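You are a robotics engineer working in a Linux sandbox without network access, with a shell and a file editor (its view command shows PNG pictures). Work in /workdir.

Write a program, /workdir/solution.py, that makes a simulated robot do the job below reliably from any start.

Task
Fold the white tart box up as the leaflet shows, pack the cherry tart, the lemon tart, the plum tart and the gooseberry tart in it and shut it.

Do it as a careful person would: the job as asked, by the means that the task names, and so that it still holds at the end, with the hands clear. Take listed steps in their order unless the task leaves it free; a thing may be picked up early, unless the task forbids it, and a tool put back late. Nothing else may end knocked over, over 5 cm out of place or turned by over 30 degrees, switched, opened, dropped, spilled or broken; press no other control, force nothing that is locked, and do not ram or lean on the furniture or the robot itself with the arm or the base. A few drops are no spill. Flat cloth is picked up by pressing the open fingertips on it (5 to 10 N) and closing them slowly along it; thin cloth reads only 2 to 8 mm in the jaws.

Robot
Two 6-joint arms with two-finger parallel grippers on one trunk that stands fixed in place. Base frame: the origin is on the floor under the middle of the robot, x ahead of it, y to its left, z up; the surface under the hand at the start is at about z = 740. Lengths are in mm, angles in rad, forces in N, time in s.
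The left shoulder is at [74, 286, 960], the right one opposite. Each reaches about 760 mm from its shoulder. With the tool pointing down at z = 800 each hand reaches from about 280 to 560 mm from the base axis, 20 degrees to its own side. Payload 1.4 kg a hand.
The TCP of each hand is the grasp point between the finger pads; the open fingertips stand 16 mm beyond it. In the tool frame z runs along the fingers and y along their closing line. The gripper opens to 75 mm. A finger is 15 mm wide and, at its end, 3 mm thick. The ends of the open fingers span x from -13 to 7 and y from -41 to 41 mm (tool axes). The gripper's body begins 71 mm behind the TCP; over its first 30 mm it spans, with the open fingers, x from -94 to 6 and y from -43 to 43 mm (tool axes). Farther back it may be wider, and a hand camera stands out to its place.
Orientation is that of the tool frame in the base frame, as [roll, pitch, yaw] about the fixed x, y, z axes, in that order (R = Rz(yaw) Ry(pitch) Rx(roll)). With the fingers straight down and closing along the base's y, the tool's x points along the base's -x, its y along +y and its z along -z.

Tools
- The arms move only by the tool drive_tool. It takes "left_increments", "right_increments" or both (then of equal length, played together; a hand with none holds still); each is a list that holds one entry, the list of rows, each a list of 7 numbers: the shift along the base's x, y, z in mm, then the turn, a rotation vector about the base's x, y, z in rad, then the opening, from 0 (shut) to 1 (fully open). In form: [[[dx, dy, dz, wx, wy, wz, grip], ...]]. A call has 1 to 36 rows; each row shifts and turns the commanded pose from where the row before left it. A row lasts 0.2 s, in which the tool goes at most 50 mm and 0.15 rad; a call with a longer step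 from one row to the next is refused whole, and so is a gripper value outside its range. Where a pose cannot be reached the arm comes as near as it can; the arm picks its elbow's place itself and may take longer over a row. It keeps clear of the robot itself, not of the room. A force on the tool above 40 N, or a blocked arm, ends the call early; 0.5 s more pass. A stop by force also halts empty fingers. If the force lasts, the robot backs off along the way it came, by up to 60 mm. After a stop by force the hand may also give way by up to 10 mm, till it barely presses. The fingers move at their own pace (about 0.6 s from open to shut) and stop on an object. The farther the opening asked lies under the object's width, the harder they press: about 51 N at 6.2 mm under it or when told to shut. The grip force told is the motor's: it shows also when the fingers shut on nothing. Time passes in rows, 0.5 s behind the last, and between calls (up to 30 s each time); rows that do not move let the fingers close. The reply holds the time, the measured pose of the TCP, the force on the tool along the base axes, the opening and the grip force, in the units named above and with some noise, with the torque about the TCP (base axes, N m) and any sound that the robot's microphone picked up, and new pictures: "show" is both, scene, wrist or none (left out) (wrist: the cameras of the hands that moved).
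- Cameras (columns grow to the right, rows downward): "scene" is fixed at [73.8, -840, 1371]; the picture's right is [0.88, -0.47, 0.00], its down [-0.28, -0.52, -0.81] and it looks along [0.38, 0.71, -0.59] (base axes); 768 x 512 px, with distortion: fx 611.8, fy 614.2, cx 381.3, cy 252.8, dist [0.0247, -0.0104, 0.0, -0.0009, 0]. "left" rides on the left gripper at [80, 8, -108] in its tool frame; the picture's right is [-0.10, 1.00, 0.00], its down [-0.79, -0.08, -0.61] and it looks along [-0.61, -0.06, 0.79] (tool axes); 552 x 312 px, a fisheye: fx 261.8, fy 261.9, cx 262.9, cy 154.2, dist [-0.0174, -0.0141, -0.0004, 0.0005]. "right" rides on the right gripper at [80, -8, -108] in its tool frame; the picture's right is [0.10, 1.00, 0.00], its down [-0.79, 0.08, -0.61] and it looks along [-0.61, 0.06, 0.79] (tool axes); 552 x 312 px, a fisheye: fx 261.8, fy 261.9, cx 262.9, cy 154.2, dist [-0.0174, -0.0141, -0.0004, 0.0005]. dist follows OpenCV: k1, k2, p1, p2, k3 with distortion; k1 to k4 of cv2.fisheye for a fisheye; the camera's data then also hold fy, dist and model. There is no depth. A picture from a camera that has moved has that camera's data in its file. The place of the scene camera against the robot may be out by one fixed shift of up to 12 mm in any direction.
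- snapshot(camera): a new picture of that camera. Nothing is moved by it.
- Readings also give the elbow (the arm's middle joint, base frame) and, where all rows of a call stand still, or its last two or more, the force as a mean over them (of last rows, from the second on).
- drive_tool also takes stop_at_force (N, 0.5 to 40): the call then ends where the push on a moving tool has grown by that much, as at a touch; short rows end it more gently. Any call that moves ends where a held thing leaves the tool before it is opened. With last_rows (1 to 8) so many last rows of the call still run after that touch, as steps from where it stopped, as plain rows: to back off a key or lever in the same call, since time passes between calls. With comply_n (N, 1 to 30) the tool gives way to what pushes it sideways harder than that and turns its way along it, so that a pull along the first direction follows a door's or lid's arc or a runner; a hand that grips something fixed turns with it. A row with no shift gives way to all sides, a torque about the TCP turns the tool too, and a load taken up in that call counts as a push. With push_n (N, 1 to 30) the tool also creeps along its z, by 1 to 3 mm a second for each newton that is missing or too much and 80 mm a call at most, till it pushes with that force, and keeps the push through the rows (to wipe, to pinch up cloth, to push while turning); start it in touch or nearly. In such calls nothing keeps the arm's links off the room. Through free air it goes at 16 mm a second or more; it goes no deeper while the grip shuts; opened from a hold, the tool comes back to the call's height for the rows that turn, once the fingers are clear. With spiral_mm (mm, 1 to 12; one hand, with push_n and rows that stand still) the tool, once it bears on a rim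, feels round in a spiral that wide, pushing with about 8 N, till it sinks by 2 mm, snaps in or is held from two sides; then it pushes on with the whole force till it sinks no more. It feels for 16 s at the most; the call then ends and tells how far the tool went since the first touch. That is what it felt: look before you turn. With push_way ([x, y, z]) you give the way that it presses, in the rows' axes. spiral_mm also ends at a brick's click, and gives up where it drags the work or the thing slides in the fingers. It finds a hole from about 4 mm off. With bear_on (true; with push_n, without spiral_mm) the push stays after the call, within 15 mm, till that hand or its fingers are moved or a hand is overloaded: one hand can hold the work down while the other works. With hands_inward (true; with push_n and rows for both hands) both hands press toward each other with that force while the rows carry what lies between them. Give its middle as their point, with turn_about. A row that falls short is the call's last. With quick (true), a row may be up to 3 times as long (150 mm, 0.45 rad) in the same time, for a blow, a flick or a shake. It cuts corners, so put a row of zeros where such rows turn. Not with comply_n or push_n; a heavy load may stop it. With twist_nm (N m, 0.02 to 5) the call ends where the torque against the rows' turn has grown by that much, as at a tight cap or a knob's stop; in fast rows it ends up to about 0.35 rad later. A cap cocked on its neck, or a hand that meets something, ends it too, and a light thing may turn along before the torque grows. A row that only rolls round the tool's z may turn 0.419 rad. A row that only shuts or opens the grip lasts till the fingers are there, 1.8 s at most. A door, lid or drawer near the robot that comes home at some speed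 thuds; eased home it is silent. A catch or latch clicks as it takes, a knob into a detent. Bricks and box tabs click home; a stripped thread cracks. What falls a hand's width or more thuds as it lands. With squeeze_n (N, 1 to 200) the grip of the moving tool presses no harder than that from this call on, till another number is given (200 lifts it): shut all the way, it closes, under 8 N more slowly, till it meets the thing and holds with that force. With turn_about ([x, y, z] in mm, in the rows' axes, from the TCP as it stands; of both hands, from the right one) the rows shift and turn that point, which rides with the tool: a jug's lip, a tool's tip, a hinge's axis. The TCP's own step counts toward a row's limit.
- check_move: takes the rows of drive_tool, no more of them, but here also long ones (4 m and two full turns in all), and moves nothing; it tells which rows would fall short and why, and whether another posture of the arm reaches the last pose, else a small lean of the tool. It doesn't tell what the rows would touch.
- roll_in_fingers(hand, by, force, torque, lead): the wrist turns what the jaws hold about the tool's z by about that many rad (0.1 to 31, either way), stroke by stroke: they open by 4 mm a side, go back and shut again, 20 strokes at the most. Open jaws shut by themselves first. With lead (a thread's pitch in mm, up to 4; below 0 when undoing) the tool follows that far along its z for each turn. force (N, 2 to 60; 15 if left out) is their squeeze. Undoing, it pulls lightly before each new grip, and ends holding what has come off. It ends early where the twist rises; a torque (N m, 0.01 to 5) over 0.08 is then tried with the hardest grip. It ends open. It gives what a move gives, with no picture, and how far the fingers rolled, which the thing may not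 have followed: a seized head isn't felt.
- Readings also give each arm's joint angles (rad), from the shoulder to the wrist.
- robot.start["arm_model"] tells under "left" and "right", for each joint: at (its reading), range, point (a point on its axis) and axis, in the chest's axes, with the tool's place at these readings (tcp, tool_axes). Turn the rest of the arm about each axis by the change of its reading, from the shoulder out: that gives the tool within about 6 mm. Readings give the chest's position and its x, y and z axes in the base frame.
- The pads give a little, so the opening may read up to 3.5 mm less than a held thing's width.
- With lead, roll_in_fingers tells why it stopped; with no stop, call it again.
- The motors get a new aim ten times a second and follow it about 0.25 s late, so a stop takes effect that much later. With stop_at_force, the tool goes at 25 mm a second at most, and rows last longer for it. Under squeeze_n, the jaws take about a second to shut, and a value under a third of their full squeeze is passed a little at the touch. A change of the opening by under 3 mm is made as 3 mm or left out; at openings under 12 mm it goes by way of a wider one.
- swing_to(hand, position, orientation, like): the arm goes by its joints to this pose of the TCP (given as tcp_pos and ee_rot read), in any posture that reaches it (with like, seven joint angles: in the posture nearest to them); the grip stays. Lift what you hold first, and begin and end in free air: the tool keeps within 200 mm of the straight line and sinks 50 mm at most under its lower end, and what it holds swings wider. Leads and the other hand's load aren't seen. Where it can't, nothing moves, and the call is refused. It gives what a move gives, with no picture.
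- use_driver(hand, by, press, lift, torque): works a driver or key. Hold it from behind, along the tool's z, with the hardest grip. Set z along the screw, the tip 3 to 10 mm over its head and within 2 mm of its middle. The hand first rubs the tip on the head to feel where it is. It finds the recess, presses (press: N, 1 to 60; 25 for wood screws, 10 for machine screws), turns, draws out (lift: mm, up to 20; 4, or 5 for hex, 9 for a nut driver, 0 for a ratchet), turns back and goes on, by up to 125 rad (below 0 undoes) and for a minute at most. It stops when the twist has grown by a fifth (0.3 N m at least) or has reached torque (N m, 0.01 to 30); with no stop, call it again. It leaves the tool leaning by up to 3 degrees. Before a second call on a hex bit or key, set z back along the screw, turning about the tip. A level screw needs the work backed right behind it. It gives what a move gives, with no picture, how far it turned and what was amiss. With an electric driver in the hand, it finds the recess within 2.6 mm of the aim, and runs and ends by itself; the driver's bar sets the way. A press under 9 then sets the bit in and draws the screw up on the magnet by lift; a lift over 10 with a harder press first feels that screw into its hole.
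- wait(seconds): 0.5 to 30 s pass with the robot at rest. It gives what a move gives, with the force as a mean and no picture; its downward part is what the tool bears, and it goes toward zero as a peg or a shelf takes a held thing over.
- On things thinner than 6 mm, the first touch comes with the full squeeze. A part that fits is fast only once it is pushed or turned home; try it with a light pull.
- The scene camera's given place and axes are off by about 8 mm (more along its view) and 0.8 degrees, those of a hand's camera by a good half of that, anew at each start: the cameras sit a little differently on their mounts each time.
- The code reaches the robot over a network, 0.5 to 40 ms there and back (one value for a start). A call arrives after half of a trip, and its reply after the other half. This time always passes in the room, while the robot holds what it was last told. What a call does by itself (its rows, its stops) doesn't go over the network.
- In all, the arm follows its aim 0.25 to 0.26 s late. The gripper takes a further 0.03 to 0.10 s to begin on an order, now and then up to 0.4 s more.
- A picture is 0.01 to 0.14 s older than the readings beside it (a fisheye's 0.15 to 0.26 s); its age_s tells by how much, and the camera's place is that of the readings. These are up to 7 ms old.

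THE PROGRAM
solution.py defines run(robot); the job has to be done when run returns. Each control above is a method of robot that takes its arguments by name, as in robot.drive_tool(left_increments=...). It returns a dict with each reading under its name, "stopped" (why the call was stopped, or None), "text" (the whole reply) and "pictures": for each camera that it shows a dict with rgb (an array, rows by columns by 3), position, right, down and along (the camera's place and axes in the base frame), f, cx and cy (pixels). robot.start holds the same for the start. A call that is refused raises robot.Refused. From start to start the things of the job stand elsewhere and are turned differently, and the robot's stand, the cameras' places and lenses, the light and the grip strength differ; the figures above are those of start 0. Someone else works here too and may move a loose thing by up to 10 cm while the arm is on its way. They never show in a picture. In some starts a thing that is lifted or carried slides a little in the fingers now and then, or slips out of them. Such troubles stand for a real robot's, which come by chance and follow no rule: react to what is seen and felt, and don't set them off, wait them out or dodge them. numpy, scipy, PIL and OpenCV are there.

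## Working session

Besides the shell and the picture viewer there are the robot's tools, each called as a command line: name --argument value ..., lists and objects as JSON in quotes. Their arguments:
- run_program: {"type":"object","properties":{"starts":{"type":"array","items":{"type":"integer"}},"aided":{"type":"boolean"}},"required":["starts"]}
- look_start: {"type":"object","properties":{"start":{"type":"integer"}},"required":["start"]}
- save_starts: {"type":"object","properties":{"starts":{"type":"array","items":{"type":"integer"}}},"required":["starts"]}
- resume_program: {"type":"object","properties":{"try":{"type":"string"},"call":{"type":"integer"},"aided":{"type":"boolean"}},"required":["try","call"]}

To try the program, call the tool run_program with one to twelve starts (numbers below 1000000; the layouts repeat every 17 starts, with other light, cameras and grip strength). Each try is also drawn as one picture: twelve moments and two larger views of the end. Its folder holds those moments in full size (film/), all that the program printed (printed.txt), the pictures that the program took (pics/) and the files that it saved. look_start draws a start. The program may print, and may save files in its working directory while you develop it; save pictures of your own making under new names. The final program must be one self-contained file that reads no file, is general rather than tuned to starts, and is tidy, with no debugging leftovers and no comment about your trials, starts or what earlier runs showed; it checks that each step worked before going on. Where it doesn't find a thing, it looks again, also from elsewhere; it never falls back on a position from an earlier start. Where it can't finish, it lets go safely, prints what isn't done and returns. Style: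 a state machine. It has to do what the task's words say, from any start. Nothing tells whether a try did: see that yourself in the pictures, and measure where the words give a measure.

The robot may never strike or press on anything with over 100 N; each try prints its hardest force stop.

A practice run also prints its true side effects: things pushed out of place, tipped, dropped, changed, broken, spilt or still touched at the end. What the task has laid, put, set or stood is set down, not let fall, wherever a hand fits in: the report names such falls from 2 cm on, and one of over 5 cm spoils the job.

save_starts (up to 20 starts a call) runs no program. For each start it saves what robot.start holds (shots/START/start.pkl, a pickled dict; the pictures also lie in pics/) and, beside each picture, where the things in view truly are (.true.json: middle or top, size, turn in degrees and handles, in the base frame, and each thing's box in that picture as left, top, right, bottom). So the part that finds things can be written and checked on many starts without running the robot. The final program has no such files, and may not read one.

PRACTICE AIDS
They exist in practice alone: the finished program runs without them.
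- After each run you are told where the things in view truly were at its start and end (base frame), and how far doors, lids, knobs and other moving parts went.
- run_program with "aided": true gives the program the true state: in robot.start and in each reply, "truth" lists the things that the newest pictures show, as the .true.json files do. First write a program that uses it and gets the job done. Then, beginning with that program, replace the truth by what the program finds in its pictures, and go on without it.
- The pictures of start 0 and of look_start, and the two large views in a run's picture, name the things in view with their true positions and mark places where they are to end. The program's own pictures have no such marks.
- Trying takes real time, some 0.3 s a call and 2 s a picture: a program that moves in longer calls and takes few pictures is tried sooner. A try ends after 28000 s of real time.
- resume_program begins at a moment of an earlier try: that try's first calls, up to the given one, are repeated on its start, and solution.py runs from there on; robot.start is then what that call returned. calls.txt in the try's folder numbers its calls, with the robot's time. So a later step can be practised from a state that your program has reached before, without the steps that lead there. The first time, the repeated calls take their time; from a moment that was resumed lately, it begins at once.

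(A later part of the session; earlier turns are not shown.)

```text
truly, at the start (base frame, mm): white tart box middle [396.0, 153.0, 741.0], turned -174.0 degrees; cherry tart middle [506.0, 485.0, 750.0], turned 120.0 degrees; white tart box inside top [396.0, 152.0, 743.0], turned -174.0 degrees; lemon tart middle [518.0, 394.0, 750.0], turned -88.0 degrees; plum tart middle [449.0, -249.0, 750.0], turned -151.0 degrees; gooseberry tart middle [342.0, -296.0, 750.0], turned -133.0 degrees; white tart box right lid wing middle [322.0, -78.0, 741.0], turned to 0.0 degrees (shut 90.0, open 0.0); white tart box right back ear middle [301.0, 31.0, 741.0], turned to 0.0 degrees (shut 90.0, open 0.0); white tart box right front ear middle [278.0, 255.0, 741.0], turned to -0.0 degrees (shut 90.0, open 0.0); white tart box front wall middle [384.0, 265.0, 741.0], turned to -0.0 degrees (shut 90.0, open 0.0); white tart box wall top middle [381.0, 294.0, 741.0], turned to -0.0 degrees (shut 90.0, open 0.0); white tart box right side middle [289.0, 143.0, 741.0], turned to -0.0 degrees (shut 90.0, open 0.0); white tart box inner wall middle [379.0, 322.0, 741.0], turned to -0.0 degrees (shut 90.0, open 0.0); white tart box lid middle [418.0, -65.0, 741.0], turned to 0.0 degrees (shut 90.0, open 0.0); white tart box back wall middle [407.0, 42.0, 741.0], turned to -0.0 degrees (shut 90.0, open 0.0); white tart box lid flap middle [429.0, -166.0, 741.0], turned to 0.0 degrees (shut 90.0, open 0.0)
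truly, at the end (base frame, mm): white tart box middle [379.0, 7.0, 741.0], turned 179.0 degrees; white tart box wall top middle [381.0, 91.0, 793.0], turned to 87.8 degrees (shut 90.0, open 0.0); white tart box front wall middle [381.0, 94.0, 767.0], turned to 89.4 degrees (shut 90.0, open 0.0); white tart box inner wall middle [381.0, 87.0, 768.0], turned to 91.4 degrees (shut 90.0, open 0.0); white tart box lid flap middle [381.0, 83.0, 772.0], turned to 87.4 degrees (shut 90.0, open 0.0); white tart box back wall middle [376.0, -80.0, 767.0], turned to 87.5 degrees (shut 90.0, open 0.0); white tart box right side middle [297.0, 9.0, 767.0], turned to 89.2 degrees (shut 90.0, open 0.0); white tart box right lid wing middle [301.0, 6.0, 773.0], turned to 87.8 degrees (shut 90.0, open 0.0); white tart box lid middle [378.0, 0.0, 793.0], turned to 92.3 degrees (shut 90.0, open 0.0)
truly, parts that move: white tart box right lid wing turns from 90 (shut) to 0 (open) degrees: 0 at the start, 0 to 144.5 on the way, 87.8 at the end; white tart box right back ear turns from 90 (shut) to 0 (open) degrees: 0 at the start, 0 to 151.6 on the way, 89.4 at the end; white tart box right front ear turns from 90 (shut) to 0 (open) degrees: -0 at the start, -0 to 151.9 on the way, 89.6 at the end; white tart box front wall turns from 90 (shut) to 0 (open) degrees: -0 at the start, -0.7 to 90.9 on the way, 89.4 at the end; white tart box wall top turns from 90 (shut) to 0 (open) degrees: -0 at the start, -0.1 to 89.6 on the way, 87.8 at the end; white tart box right side turns from 90 (shut) to 0 (open) degrees: -0 at the start, -0 to 128.3 on the way, 89.2 at the end; white tart box inner wall turns from 90 (shut) to 0 (open) degrees: -0 at the start, -0 to 136 on the way, 91.4 at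 the end; white tart box lid turns from 90 (shut) to 0 (open) degrees: 0 at the start, -2.3 to 92.3 on the way, 92.3 at the end
The box is folded, packed and shut.

start 230: the program ran to its end; ended at 1764 s after 837 calls; force stops 0; side effects: none; picture: runs/121_start230/film.png
truly, at the start (base frame, mm): white tart box middle [417.0, 9.0, 741.0], turned -163.0 degrees; cherry tart middle [307.0, 273.0, 750.0], turned 173.0 degrees; white tart box inside top [418.0, 8.0, 743.0], turned -163.0 degrees; lemon tart middle [459.0, 341.0, 750.0], turned -108.0 degrees; plum tart middle [340.0, -315.0, 750.0], turned 61.0 degrees; gooseberry tart middle [498.0, -465.0, 750.0], turned 66.0 degrees; white tart box right back ear middle [349.0, -129.0, 741.0], turned to 0.0 degrees (shut 90.0, open 0.0); white tart box right lid wing middle [391.0, -232.0, 741.0], turned to 0.0 degrees (shut 90.0, open 0.0); white tart box back wall middle [451.0, -98.0, 741.0], turned to -0.0 degrees (shut 90.0, open 0.0); white tart box right front ear middle [282.0, 85.0, 741.0], turned to -0.0 degrees (shut 90.0, open 0.0); white tart box lid middle [483.0, -200.0, 741.0], turned to 0.0 degrees (shut 90.0, open 0.0); white tart box wall top middle [375.0, 144.0, 741.0], turned to -0.0 degrees (shut 90.0, open 0.0); white tart box front wall middle [384.0, 116.0, 741.0], turned to -0.0 degrees (shut 90.0, open 0.0); white tart box inner wall middle [367.0, 171.0, 741.0], turned to -0.0 degrees (shut 90.0, open 0.0); white tart box right side middle [315.0, -23.0, 741.0], turned to -0.0 degrees (shut 90.0, open 0.0); white tart box lid flap middle [513.0, -298.0, 741.0], turned to 0.0 degrees (shut 90.0, open 0.0)
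truly, at the end (base frame, mm): white tart box middle [370.0, -7.0, 741.0], turned -179.0 degrees; white tart box wall top middle [368.0, 77.0, 793.0], turned to 87.3 degrees (shut 90.0, open 0.0); white tart box front wall middle [368.0, 80.0, 767.0], turned to 89.4 degrees (shut 90.0, open 0.0); white tart box inner wall middle [368.0, 73.0, 768.0], turned to 91.9 degrees (shut 90.0, open 0.0); white tart box lid flap middle [368.0, 69.0, 772.0], turned to 87.3 degrees (shut 90.0, open 0.0); white tart box back wall middle [372.0, -94.0, 767.0], turned to 87.5 degrees (shut 90.0, open 0.0); white tart box right lid wing middle [292.0, -12.0, 773.0], turned to 88.2 degrees (shut 90.0, open 0.0); white tart box lid middle [370.0, -14.0, 793.0], turned to 92.3 degrees (shut 90.0, open 0.0)
truly, parts that move: white tart box right back ear turns from 90 (shut) to 0 (open) degrees: 0 at the start, -1.9 to 151.7 on the way, 89.4 at the end; white tart box right lid wing turns from 90 (shut) to 0 (open) degrees: 0 at the start, 0 to 154.7 on the way, 88.2 at the end; white tart box back wall turns from 90 (shut) to 0 (open) degrees: -0 at the start, -0.9 to 90.5 on the way, 87.5 at the end; white tart box right front ear turns from 90 (shut) to 0 (open) degrees: -0 at the start, -1.9 to 151.6 on the way, 89.6 at the end; white tart box lid turns from 90 (shut) to 0 (open) degrees: 0 at the start, -6.4 to 92.3 on the way, 92.3 at the end; white tart box wall top turns from 90 (shut) to 0 (open) degrees: -0 at the start, -0.1 to 89.1 on the way, 87.3 at the end; white tart box front wall turns from 90 (shut) to 0 (open) degrees: -0 at the start, -1.3 to 91.3 on the way, 89.4 at the end; white tart box inner wall turns from 90 (shut) to 0 (open) degrees: -0 at the start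, -0 to 139.9 on the way, 91.9 at the end
The box is folded, packed and shut.

start 231: the program ran to its end; ended at 577 s after 257 calls; force stops 0; side effects: none; picture: runs/121_start231/film.png
truly, at the start (base frame, mm): white tart box middle [470.0, -90.0, 741.0], turned -160.0 degrees; cherry tart middle [412.0, 238.0, 750.0], turned 17.0 degrees; white tart box inside top [470.0, -92.0, 743.0], turned -160.0 degrees; lemon tart middle [570.0, 330.0, 750.0], turned -44.0 degrees; plum tart middle [409.0, -449.0, 750.0], turned -56.0 degrees; gooseberry tart middle [722.0, -441.0, 750.0], turned -77.0 degrees; white tart box right back ear middle [407.0, -232.0, 741.0], turned to 0.0 degrees (shut 90.0, open 0.0); white tart box right side middle [369.0, -127.0, 741.0], turned to 0.0 degrees (shut 90.0, open 0.0); white tart box right front ear middle [331.0, -21.0, 741.0], turned to -0.0 degrees (shut 90.0, open 0.0); white tart box inner wall middle [412.0, 69.0, 741.0], turned to -0.0 degrees (shut 90.0, open 0.0); white tart box wall top middle [422.0, 43.0, 741.0], turned to -0.0 degrees (shut 90.0, open 0.0); white tart box right lid wing middle [454.0, -332.0, 741.0], turned to 0.0 degrees (shut 90.0, open 0.0); white tart box front wall middle [431.0, 16.0, 741.0], turned to -0.0 degrees (shut 90.0, open 0.0); white tart box back wall middle [508.0, -196.0, 741.0], turned to -0.0 degrees (shut 90.0, open 0.0); white tart box lid middle [544.0, -296.0, 741.0], turned to 0.0 degrees (shut 90.0, open 0.0); white tart box left front ear middle [532.0, 52.0, 741.0], turned to -0.0 degrees (shut 90.0, open 0.0)
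truly, at the end (base frame, mm): white tart box middle [96.0, -388.0, 56.0], turned 12.0 degrees; cherry tart middle [412.0, 238.0, 750.0], turned 17.0 degrees; white tart box inside top [97.0, -390.0, 54.0], turned 12.0 degrees; lemon tart middle [570.0, 330.0, 750.0], turned -44.0 degrees; plum tart middle [409.0, -449.0, 750.0], turned -56.0 degrees; gooseberry tart middle [722.0, -441.0, 750.0], turned -77.0 degrees
truly, parts that move: white tart box right back ear turns from 90 (shut) to 0 (open) degrees: 0 at the start, -0.4 to 0 on the way, -0.2 at the end; white tart box right side turns from 90 (shut) to 0 (open) degrees: 0 at the start, 0 to 134.4 on the way, 79.2 at the end; white tart box right front ear turns from 90 (shut) to 0 (open) degrees: -0 at the start, -0.4 to -0 on the way, -0.4 at the end; white tart box inner wall turns from 90 (shut) to 0 (open) degrees: -0 at the start, -0 to 0.1 on the way, 0.1 at the end; white tart box wall top turns from 90 (shut) to 0 (open) degrees: -0 at the start, -0.1 to -0 on the way, -0.1 at the end; white tart box right lid wing turns from 90 (shut) to 0 (open) degrees: 0 at the start, 0 to 0.9 on the way, 0.9 at the end; white tart box front wall turns from 90 (shut) to 0 (open) degrees: -0 at the start, -0.4 to 0.4 on the way, -0.4 at the end; white tart box back wall turns from 90 (shut) to 0 (open) degrees: -0 at the start, -0.9 to 0.1 on the way, -0.9 at the end
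Stopped: the carton is not to be seen. Not done: fold in the far front ear, fold in the near back ear, fold in the near front ear, crease the inner wall, raise the front wall, lock the front wall, fold the far wing, fold the near wing, fold the flap, crease the back wall, raise the lid, pack the tarts, shut the lid.

start 232: the program ran to its end; ended at 1867 s after 884 calls; force stops 1, the hardest at 40 N; side effects: none; picture: runs/121_start232/film.png
truly, at the start (base frame, mm): white tart box middle [456.0, 37.0, 741.0], turned -177.0 degrees; cherry tart middle [392.0, 442.0, 750.0], turned 79.0 degrees; white tart box inside top [456.0, 35.0, 743.0], turned -177.0 degrees; lemon tart middle [623.0, 300.0, 750.0], turned -90.0 degrees; plum tart middle [535.0, -404.0, 750.0], turned -133.0 degrees; gooseberry tart middle [393.0, -406.0, 750.0], turned 123.0 degrees; white tart box right lid wing middle [372.0, -191.0, 741.0], turned to 0.0 degrees (shut 90.0, open 0.0); white tart box right back ear middle [355.0, -81.0, 741.0], turned to 0.0 degrees (shut 90.0, open 0.0); white tart box lid middle [468.0, -182.0, 741.0], turned to 0.0 degrees (shut 90.0, open 0.0); white tart box back wall middle [462.0, -75.0, 741.0], turned to -0.0 degrees (shut 90.0, open 0.0); white tart box lid flap middle [474.0, -284.0, 741.0], turned to 0.0 degrees (shut 90.0, open 0.0); white tart box right side middle [349.0, 31.0, 741.0], turned to 0.0 degrees (shut 90.0, open 0.0); white tart box left lid wing middle [565.0, -180.0, 741.0], turned to 0.0 degrees (shut 90.0, open 0.0); white tart box left back ear middle [569.0, -69.0, 741.0], turned to 0.0 degrees (shut 90.0, open 0.0); white tart box left side middle [563.0, 43.0, 741.0], turned to -0.0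 degrees (shut 90.0, open 0.0); white tart box right front ear middle [343.0, 143.0, 741.0], turned to -0.0 degrees (shut 90.0, open 0.0)
truly, at the end (base frame, mm): white tart box middle [414.0, 1.0, 741.0], turned -175.0 degrees; white tart box wall top middle [406.0, 84.0, 793.0], turned to 87.7 degrees (shut 90.0, open 0.0); white tart box front wall middle [406.0, 87.0, 767.0], turned to 89.4 degrees (shut 90.0, open 0.0); white tart box inner wall middle [406.0, 80.0, 768.0], turned to 91.5 degrees (shut 90.0, open 0.0); white tart box lid flap middle [407.0, 76.0, 772.0], turned to 87.3 degrees (shut 90.0, open 0.0); white tart box back wall middle [421.0, -86.0, 767.0], turned to 87.5 degrees (shut 90.0, open 0.0); white tart box right lid wing middle [336.0, -10.0, 773.0], turned to 87.8 degrees (shut 90.0, open 0.0)
truly, parts that move: white tart box right lid wing turns from 90 (shut) to 0 (open) degrees: 0 at the start, 0 to 144.2 on the way, 87.8 at the end; white tart box right back ear turns from 90 (shut) to 0 (open) degrees: 0 at the start, -2 to 151.9 on the way, 89.5 at the end; white tart box lid turns from 90 (shut) to 0 (open) degrees: 0 at the start, -7.8 to 92.3 on the way, 92.3 at the end; white tart box back wall turns from 90 (shut) to 0 (open) degrees: -0 at the start, -0.7 to 90.5 on the way, 87.5 at the end; white tart box lid flap turns from 90 (shut) to 0 (open) degrees: 0 at the start, 0 to 113.3 on the way, 87.3 at the end; white tart box right side turns from 90 (shut) to 0 (open) degrees: 0 at the start, 0 to 135.3 on the way, 89.2 at the end; white tart box left lid wing turns from 90 (shut) to 0 (open) degrees: 0 at the start, 0 to 159.4 on the way, 94.7 at the end; white tart box left back ear turns from 90 (shut) to 0 (open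) degrees: 0 at the start, -8 to 151.7 on the way, 89.5 at the end
The box is folded, packed and shut.

start 233: the program ran to its end; ended at 2010 s after 987 calls; force stops 0; side effects: none; picture: runs/121_start233/film.png
truly, at the start (base frame, mm): white tart box middle [521.0, 157.0, 741.0], turned -160.0 degrees; cherry tart middle [339.0, 308.0, 750.0], turned -178.0 degrees; white tart box inside top [521.0, 156.0, 743.0], turned -160.0 degrees; lemon tart middle [546.0, 456.0, 750.0], turned 28.0 degrees; plum tart middle [461.0, -209.0, 750.0], turned -110.0 degrees; gooseberry tart middle [603.0, -246.0, 750.0], turned -129.0 degrees; white tart box right front ear middle [381.0, 225.0, 741.0], turned to -0.0 degrees (shut 90.0, open 0.0); white tart box right side middle [420.0, 120.0, 741.0], turned to -0.0 degrees (shut 90.0, open 0.0); white tart box wall top middle [472.0, 290.0, 741.0], turned to -0.0 degrees (shut 90.0, open 0.0); white tart box front wall middle [482.0, 263.0, 741.0], turned to -0.0 degrees (shut 90.0, open 0.0); white tart box inner wall middle [462.0, 316.0, 741.0], turned to -0.0 degrees (shut 90.0, open 0.0); white tart box right back ear middle [459.0, 15.0, 741.0], turned to 0.0 degrees (shut 90.0, open 0.0); white tart box left front ear middle [582.0, 300.0, 741.0], turned to -0.0 degrees (shut 90.0, open 0.0); white tart box back wall middle [560.0, 52.0, 741.0], turned to -0.0 degrees (shut 90.0, open 0.0); white tart box left side middle [621.0, 195.0, 741.0], turned to -0.0 degrees (shut 90.0, open 0.0); white tart box left back ear middle [660.0, 90.0, 741.0], turned to 0.0 degrees (shut 90.0, open 0.0)
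truly, at the end (base frame, mm): white tart box middle [391.0, 1.0, 741.0], turned -176.0 degrees; white tart box wall top middle [386.0, 84.0, 793.0], turned to 78.9 degrees (shut 90.0, open 0.0); white tart box right back ear middle [343.0, -86.0, 767.0], turned to 89.6 degrees (shut 90.0, open 0.0); white tart box front wall middle [385.0, 88.0, 767.0], turned to 89.6 degrees (shut 90.0, open 0.0); white tart box inner wall middle [386.0, 81.0, 769.0], turned to 100.2 degrees (shut 90.0, open 0.0); white tart box lid flap middle [386.0, 76.0, 772.0], turned to 87.3 degrees (shut 90.0, open 0.0); white tart box back wall middle [397.0, -86.0, 767.0], turned to 87.5 degrees (shut 90.0, open 0.0); white tart box right lid wing middle [314.0, -8.0, 773.0], turned to 87.8 degrees (shut 90.0, open 0.0); white tart box lid middle [392.0, -6.0, 792.0], turned to 92.4 degrees (shut 90.0, open 0.0); white tart box right side middle [309.0, -4.0, 767.0], turned to 89.3 degrees (shut 90.0, open 0.0)
truly, parts that move: white tart box right front ear turns from 90 (shut) to 0 (open) degrees: -0 at the start, -0 to 152.2 on the way, 89.6 at the end; white tart box right side turns from 90 (shut) to 0 (open) degrees: -0 at the start, -0 to 133.1 on the way, 89.3 at the end; white tart box wall top turns from 90 (shut) to 0 (open) degrees: -0 at the start, -0.1 to 80.5 on the way, 78.9 at the end; white tart box front wall turns from 90 (shut) to 0 (open) degrees: -0 at the start, -0 to 90.6 on the way, 89.6 at the end; white tart box inner wall turns from 90 (shut) to 0 (open) degrees: -0 at the start, -0 to 129.9 on the way, 100.2 at the end; white tart box right back ear turns from 90 (shut) to 0 (open) degrees: 0 at the start, -0.2 to 151.1 on the way, 89.6 at the end; white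 tart box left front ear turns from 90 (shut) to 0 (open) degrees: -0 at the start, -3.4 to 151.9 on the way, 89.6 at the end; white tart box back wall turns from 90 (shut) to 0 (open) degrees: -0 at the start, -0.2 to 90.5 on the way, 87.5 at the end
The box is folded, packed and shut.

start 234: the program ran to its end; ended at 1897 s after 864 calls; force stops 0; side effects: none; picture: runs/121_start234/film.png
truly, at the start (base frame, mm): white tart box middle [366.0, 30.0, 741.0], turned -178.0 degrees; cherry tart middle [486.0, 382.0, 750.0], turned -74.0 degrees; white tart box inside top [366.0, 28.0, 743.0], turned -178.0 degrees; lemon tart middle [306.0, 267.0, 750.0], turned 4.0 degrees; plum tart middle [325.0, -472.0, 750.0], turned -168.0 degrees; gooseberry tart middle [413.0, -368.0, 750.0], turned 69.0 degrees; white tart box front wall middle [362.0, 142.0, 741.0], turned to -0.0 degrees (shut 90.0, open 0.0); white tart box right front ear middle [255.0, 138.0, 741.0], turned to -0.0 degrees (shut 90.0, open 0.0); white tart box wall top middle [361.0, 171.0, 741.0], turned to -0.0 degrees (shut 90.0, open 0.0); white tart box right side middle [259.0, 26.0, 741.0], turned to -0.0 degrees (shut 90.0, open 0.0); white tart box inner wall middle [360.0, 199.0, 741.0], turned to -0.0 degrees (shut 90.0, open 0.0); white tart box right lid wing middle [277.0, -196.0, 741.0], turned to 0.0 degrees (shut 90.0, open 0.0); white tart box right back ear middle [263.0, -86.0, 741.0], turned to 0.0 degrees (shut 90.0, open 0.0); white tart box left front ear middle [469.0, 146.0, 741.0], turned to -0.0 degrees (shut 90.0, open 0.0); white tart box lid middle [373.0, -189.0, 741.0], turned to 0.0 degrees (shut 90.0, open 0.0); white tart box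 back wall middle [370.0, -83.0, 741.0], turned to -0.0 degrees (shut 90.0, open 0.0)
truly, at the end (base frame, mm): white tart box middle [358.0, 30.0, 741.0], turned -176.0 degrees; white tart box wall top middle [353.0, 113.0, 793.0], turned to 88.5 degrees (shut 90.0, open 0.0); white tart box front wall middle [352.0, 116.0, 767.0], turned to 89.4 degrees (shut 90.0, open 0.0); white tart box inner wall middle [353.0, 109.0, 768.0], turned to 90.7 degrees (shut 90.0, open 0.0); white tart box lid flap middle [353.0, 105.0, 770.0], turned to 86.9 degrees (shut 90.0, open 0.0); white tart box right back ear middle [310.0, -57.0, 767.0], turned to 89.5 degrees (shut 90.0, open 0.0); white tart box back wall middle [364.0, -58.0, 767.0], turned to 87.5 degrees (shut 90.0, open 0.0); white tart box lid middle [359.0, 23.0, 792.0], turned to 92.8 degrees (shut 90.0, open 0.0); white tart box right side middle [276.0, 24.0, 767.0], turned to 89.3 degrees (shut 90.0, open 0.0); white tart box right lid wing middle [281.0, 21.0, 772.0], turned to 87.9 degrees (shut 90.0, open 0.0)
truly, parts that move: white tart box front wall turns from 90 (shut) to 0 (open) degrees: -0 at the start, -0.9 to 90.6 on the way, 89.4 at the end; white tart box right front ear turns from 90 (shut) to 0 (open) degrees: -0 at the start, -2.2 to 151.7 on the way, 89.6 at the end; white tart box wall top turns from 90 (shut) to 0 (open) degrees: -0 at the start, -0.1 to 90.3 on the way, 88.5 at the end; white tart box right side turns from 90 (shut) to 0 (open) degrees: -0 at the start, -0 to 135.5 on the way, 89.3 at the end; white tart box inner wall turns from 90 (shut) to 0 (open) degrees: -0 at the start, -0 to 137.8 on the way, 90.7 at the end; white tart box right lid wing turns from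 90 (shut) to 0 (open) degrees: 0 at the start, 0 to 145.7 on the way, 87.9 at the end; white tart box right back ear turns from 90 (shut) to 0 (open) degrees: 0 at the start, -2.2 to 151.9 on the way, 89.5 at the end; white tart box left front ear turns from 90 (shut) to 0 (open) degrees: -0 at the start, -3.2 to 151.8 on the way, 89.6 at the end
The box is folded, packed and shut.

start 235: the program ran to its end; ended at 2131 s after 987 calls; force stops 0; side effects: gk tart1 broken; picture: runs/121_start235/film.png
truly, at the start (base frame, mm): white tart box middle [415.0, 49.0, 741.0], turned 170.0 degrees; cherry tart middle [439.0, 442.0, 750.0], turned 147.0 degrees; white tart box inside top [414.0, 47.0, 743.0], turned 170.0 degrees; lemon tart middle [543.0, 374.0, 750.0], turned -117.0 degrees; plum tart middle [332.0, -359.0, 750.0], turned -134.0 degrees; gooseberry tart middle [640.0, -308.0, 750.0], turned 64.0 degrees; white tart box right front ear middle [330.0, 179.0, 741.0], turned to -0.0 degrees (shut 90.0, open 0.0); white tart box front wall middle [435.0, 159.0, 741.0], turned to -0.0 degrees (shut 90.0, open 0.0); white tart box wall top middle [440.0, 187.0, 741.0], turned to -0.0 degrees (shut 90.0, open 0.0); white tart box inner wall middle [445.0, 215.0, 741.0], turned to -0.0 degrees (shut 90.0, open 0.0); white tart box right side middle [309.0, 68.0, 741.0], turned to -0.0 degrees (shut 90.0, open 0.0); white tart box right back ear middle [289.0, -42.0, 741.0], turned to 0.0 degrees (shut 90.0, open 0.0); white tart box right lid wing middle [279.0, -153.0, 741.0], turned to 0.0 degrees (shut 90.0, open 0.0); white tart box left front ear middle [540.0, 140.0, 741.0], turned to -0.0 degrees (shut 90.0, open 0.0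); white tart box lid middle [375.0, -167.0, 741.0], turned to 0.0 degrees (shut 90.0, open 0.0); white tart box back wall middle [394.0, -62.0, 741.0], turned to -0.0 degrees (shut 90.0, open 0.0)
truly, at the end (base frame, mm): white tart box middle [397.0, 23.0, 741.0], turned -173.0 degrees; white tart box wall top middle [386.0, 106.0, 793.0], turned to 86.1 degrees (shut 90.0, open 0.0); white tart box front wall middle [386.0, 109.0, 767.0], turned to 89.4 degrees (shut 90.0, open 0.0); white tart box lid flap middle [387.0, 97.0, 777.0], turned to 88.6 degrees (shut 90.0, open 0.0); white tart box inner wall middle [387.0, 102.0, 768.0], turned to 93.1 degrees (shut 90.0, open 0.0); white tart box right back ear middle [355.0, -67.0, 767.0], turned to 89.4 degrees (shut 90.0, open 0.0); white tart box back wall middle [408.0, -64.0, 767.0], turned to 87.4 degrees (shut 90.0, open 0.0); white tart box lid middle [398.0, 16.0, 795.0], turned to 90.7 degrees (shut 90.0, open 0.0); white tart box right lid wing middle [320.0, 10.0, 775.0], turned to 88.1 degrees (shut 90.0, open 0.0); white tart box right side middle [316.0, 12.0, 767.0], turned to 89.1 degrees (shut 90.0, open 0.0)
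truly, parts that move: white tart box right front ear turns from 90 (shut) to 0 (open) degrees: -0 at the start, -0 to 151.8 on the way, 89.6 at the end; white tart box front wall turns from 90 (shut) to 0 (open) degrees: -0 at the start, -2 to 90.6 on the way, 89.4 at the end; white tart box wall top turns from 90 (shut) to 0 (open) degrees: -0 at the start, -0.6 to 88 on the way, 86.1 at the end; white tart box inner wall turns from 90 (shut) to 0 (open) degrees: -0 at the start, -0 to 138.5 on the way, 93.1 at the end; white tart box right side turns from 90 (shut) to 0 (open) degrees: -0 at the start, -0 to 131.5 on the way, 89.1 at the end; white tart box right back ear turns from 90 (shut) to 0 (open) degrees: 0 at the start, 0 to 151.2 on the way, 89.4 at the end; white tart box right lid wing turns from 90 (shut) to 0 (open) degrees: 0 at the start, 0 to 153.7 on the way, 88.1 at the end; white tart box left front ear turns from 90 (shut) to 0 (open) degrees: -0 at the start, -3.3 to 151.5 on the way, 89.6 at the end
The box is folded, packed and shut.

start 236: the program ran to its end; ended at 1970 s after 940 calls; force stops 0; side effects: none; picture: runs/121_start236/film.png
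truly, at the start (base frame, mm): white tart box middle [340.0, 121.0, 741.0], turned 165.0 degrees; cherry tart middle [421.0, 389.0, 750.0], turned 89.0 degrees; white tart box inside top [339.0, 119.0, 743.0], turned 165.0 degrees; lemon tart middle [333.0, 401.0, 750.0], turned 115.0 degrees; plum tart middle [515.0, -316.0, 750.0], turned -91.0 degrees; gooseberry tart middle [324.0, -411.0, 750.0], turned -37.0 degrees; white tart box front wall middle [368.0, 229.0, 741.0], turned to -0.0 degrees (shut 90.0, open 0.0); white tart box wall top middle [375.0, 257.0, 741.0], turned to -0.0 degrees (shut 90.0, open 0.0); white tart box right front ear middle [264.0, 256.0, 741.0], turned to -0.0 degrees (shut 90.0, open 0.0); white tart box inner wall middle [382.0, 285.0, 741.0], turned to -0.0 degrees (shut 90.0, open 0.0); white tart box right side middle [236.0, 148.0, 741.0], turned to -0.0 degrees (shut 90.0, open 0.0); white tart box left front ear middle [472.0, 203.0, 741.0], turned to -0.0 degrees (shut 90.0, open 0.0); white tart box left side middle [444.0, 94.0, 741.0], turned to -0.0 degrees (shut 90.0, open 0.0); white tart box back wall middle [312.0, 12.0, 741.0], turned to -0.0 degrees (shut 90.0, open 0.0); white tart box right back ear middle [208.0, 39.0, 741.0], turned to 0.0 degrees (shut 90.0, open 0.0); white tart box left back ear middle [415.0, -14.0, 741.0], turned to 0.0 degrees (shut 90.0, open 0.0)
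truly, at the end (base frame, mm): white tart box middle [392.0, 22.0, 741.0], turned -180.0 degrees; white tart box wall top middle [392.0, 105.0, 793.0], turned to 84.6 degrees (shut 90.0, open 0.0); white tart box front wall middle [392.0, 109.0, 767.0], turned to 89.5 degrees (shut 90.0, open 0.0); white tart box inner wall middle [392.0, 102.0, 768.0], turned to 94.6 degrees (shut 90.0, open 0.0); white tart box lid flap middle [392.0, 97.0, 774.0], turned to 87.9 degrees (shut 90.0, open 0.0); white tart box back wall middle [392.0, -66.0, 767.0], turned to 87.5 degrees (shut 90.0, open 0.0); white tart box right side middle [310.0, 22.0, 767.0], turned to 89.2 degrees (shut 90.0, open 0.0); white tart box right lid wing middle [315.0, 18.0, 774.0], turned to 87.9 degrees (shut 90.0, open 0.0); white tart box lid middle [392.0, 15.0, 794.0], turned to 91.6 degrees (shut 90.0, open 0.0)
truly, parts that move: white tart box front wall turns from 90 (shut) to 0 (open) degrees: -0 at the start, -0.7 to 90.6 on the way, 89.5 at the end; white tart box wall top turns from 90 (shut) to 0 (open) degrees: -0 at the start, -0.1 to 86.4 on the way, 84.6 at the end; white tart box right front ear turns from 90 (shut) to 0 (open) degrees: -0 at the start, -3.2 to 152 on the way, 89.6 at the end; white tart box inner wall turns from 90 (shut) to 0 (open) degrees: -0 at the start, -0 to 133.1 on the way, 94.6 at the end; white tart box right side turns from 90 (shut) to 0 (open) degrees: -0 at the start, -0 to 136.1 on the way, 89.2 at the end; white tart box left front ear turns from 90 (shut) to 0 (open) degrees: -0 at the start, -5.4 to 151.9 on the way, 89.6 at the end; white tart box left side turns from 90 (shut) to 0 (open) degrees: -0 at the start, -0 to 137.2 on the way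, 89.2 at the end; white tart box back wall turns from 90 (shut) to 0 (open) degrees: -0 at the start, -0.9 to 90.5 on the way, 87.5 at the end
The box is folded, packed and shut.

start 237: the program ran to its end; ended at 1809 s after 861 calls; force stops 0; side effects: none; picture: runs/121_start237/film.png
truly, at the start (base frame, mm): white tart box middle [396.0, 222.0, 741.0], turned 165.0 degrees; cherry tart middle [537.0, 492.0, 750.0], turned 75.0 degrees; white tart box inside top [395.0, 220.0, 743.0], turned 165.0 degrees; lemon tart middle [290.0, 438.0, 750.0], turned 157.0 degrees; plum tart middle [393.0, -265.0, 750.0], turned 60.0 degrees; gooseberry tart middle [598.0, -164.0, 750.0], turned -82.0 degrees; white tart box right front ear middle [322.0, 359.0, 741.0], turned to -0.0 degrees (shut 90.0, open 0.0); white tart box right side middle [292.0, 250.0, 741.0], turned to -0.0 degrees (shut 90.0, open 0.0); white tart box front wall middle [425.0, 330.0, 741.0], turned to -0.0 degrees (shut 90.0, open 0.0); white tart box wall top middle [433.0, 358.0, 741.0], turned to -0.0 degrees (shut 90.0, open 0.0); white tart box inner wall middle [440.0, 386.0, 741.0], turned to -0.0 degrees (shut 90.0, open 0.0); white tart box right back ear middle [263.0, 143.0, 741.0], turned to 0.0 degrees (shut 90.0, open 0.0); white tart box left front ear middle [529.0, 302.0, 741.0], turned to -0.0 degrees (shut 90.0, open 0.0); white tart box back wall middle [366.0, 114.0, 741.0], turned to -0.0 degrees (shut 90.0, open 0.0); white tart box left side middle [499.0, 194.0, 741.0], turned to -0.0 degrees (shut 90.0, open 0.0); white tart box left back ear middle [469.0, 86.0, 741.0], turned to 0.0 degrees (shut 90.0, open 0.0)
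truly, at the end (base frame, mm): white tart box middle [374.0, 13.0, 741.0], turned -176.0 degrees; white tart box wall top middle [368.0, 97.0, 793.0], turned to 83.4 degrees (shut 90.0, open 0.0); white tart box front wall middle [368.0, 100.0, 767.0], turned to 89.5 degrees (shut 90.0, open 0.0); white tart box right back ear middle [327.0, -74.0, 767.0], turned to 89.6 degrees (shut 90.0, open 0.0); white tart box inner wall middle [368.0, 93.0, 768.0], turned to 95.7 degrees (shut 90.0, open 0.0); white tart box lid flap middle [369.0, 88.0, 772.0], turned to 87.3 degrees (shut 90.0, open 0.0); white tart box back wall middle [381.0, -74.0, 767.0], turned to 87.5 degrees (shut 90.0, open 0.0); white tart box right lid wing middle [297.0, 4.0, 773.0], turned to 87.8 degrees (shut 90.0, open 0.0); white tart box lid middle [375.0, 6.0, 793.0], turned to 92.3 degrees (shut 90.0, open 0.0); white tart box right side middle [293.0, 7.0, 767.0], turned to 89.2 degrees (shut 90.0, open 0.0)
truly, parts that move: white tart box right front ear turns from 90 (shut) to 0 (open) degrees: -0 at the start, -0 to 152.2 on the way, 89.6 at the end; white tart box right side turns from 90 (shut) to 0 (open) degrees: -0 at the start, -0 to 132.8 on the way, 89.2 at the end; white tart box front wall turns from 90 (shut) to 0 (open) degrees: -0 at the start, -0.2 to 90.6 on the way, 89.5 at the end; white tart box wall top turns from 90 (shut) to 0 (open) degrees: -0 at the start, -0.7 to 85.3 on the way, 83.4 at the end; white tart box inner wall turns from 90 (shut) to 0 (open) degrees: -0 at the start, -0 to 135.6 on the way, 95.7 at the end; white tart box right back ear turns from 90 (shut) to 0 (open) degrees: 0 at the start, 0 to 151.7 on the way, 89.6 at the end; white tart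 box left front ear turns from 90 (shut) to 0 (open) degrees: -0 at the start, -3.7 to 151.5 on the way, 89.6 at the end; white tart box back wall turns from 90 (shut) to 0 (open) degrees: -0 at the start, -1.9 to 90.5 on the way, 87.5 at the end
The box is folded, packed and shut.
```

```bash
cd /workdir/w; ls; wc -l src/*.py; export OMP_NUM_THREADS=1 OPENBLAS_NUM_THREADS=1; python lg.py 121s231 | cut -c1-220 | head -60
```

```text
__pycache__
base.py
blank.png
build.py
cm.py
coll.pkl
d1.txt
d2.txt
dev.py
devrun.py
dr.py
dry.py
dry2.py
e1.py
e2.py
e_tmp.py
ed.py
f0.txt
f1.txt
f2.py
feas.py
feas2.py
fitc.py
fitc2.out
fitc2.py
fitc3.py
fm.py
fr.py
fw.py
fw2.py
fw3.py
geo.py
harness.py
harness_old.py
hist.py
kin.py
leaf.png
lg.py
m.png
m1.png
m2.png
mont.py
o1.txt
o2.txt
o_old.txt
ops.py
ops2.py
ov.py
p1.py
p2.py
p3.py
pnp.pkl
pr.py
q1.pkl
q1.py
q2.py
r207.py
sol.py
src
src_old1
src_old10
src_old11
src_old2
src_old3
src_old4
src_old5
src_old6
src_old7
src_old8
src_old9
t1.py
t10.py
t11.py
t12.py
t13.py
t14.py
t15.py
t16.py
t17.py
t18.py
t2.py
t20.py
t21.py
t22.py
t23.py
t3.py
t4.py
t5.py
t6.py
t7.py
t8.py
t9.py
top.py
tr.py
ts.py
ts2.py
ups.py
vis.py
x1.py
x10.py
x11.py
x12.py
x13.py
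x14.py
x14_092.pkl
x14_093.pkl
x15.py
x16.py
x17.py
x2.py
x20.py
x21.py
x22.py
x23.py
x24.py
x25.py
x26.py
x27.py
x28.py
x29.py
x3.py
x30.py
x31.py
x32.py
x33.py
x34.py
x35.pkl
x35.py
x36.py
x37.py
x38.py
x38_103.pkl
x38_111.pkl
x39.py
x4.py
x40.py
x41.py
x42.py
x43.py
x44.py
x5.py
x50.py
x51.py
x52.py
x53.py
x54.py
x55.py
x56.py
x57.py
x58.py
x59.py
x6.py
x60.py
x61.py
x62.py
x63.py
x64.py
x65.py
x7.py
x8.py
x9.py
   229 src/a_arm.py
   498 src/b_see.py
   131 src/b_table.py
   121 src/c_move.py
   515 src/d_plan.py
   274 src/e_job.py
   620 src/f_steps.py
  2388 total
121_start231 find S1*4 MOVE FS*5 NS*2 ear*2 REFIND minq 0.64
   [find] #28 l FAIL0.03 d(-13 +6 +2.2)
   [ear] #225 l FAIL0.02 (193 -130 y80 tilt68) d(+186 +129 -79.9) FS=72/82! FFE=?/85
   [ear] #225 l FAIL0.06 (193 -130 y80 tilt68) d(+116 +89 -79.9) FS=72/82!
   [ear] UPSET in look < fold_ear < advance
   [ear] #226 >>  heard: thud, thud, thud
   [REFIND] #232 l FAIL0.16 (96 -386 y-168 tilt178) d(+154 +245 +168.1)
   ... 5 more
    on is not to be seen. 
```

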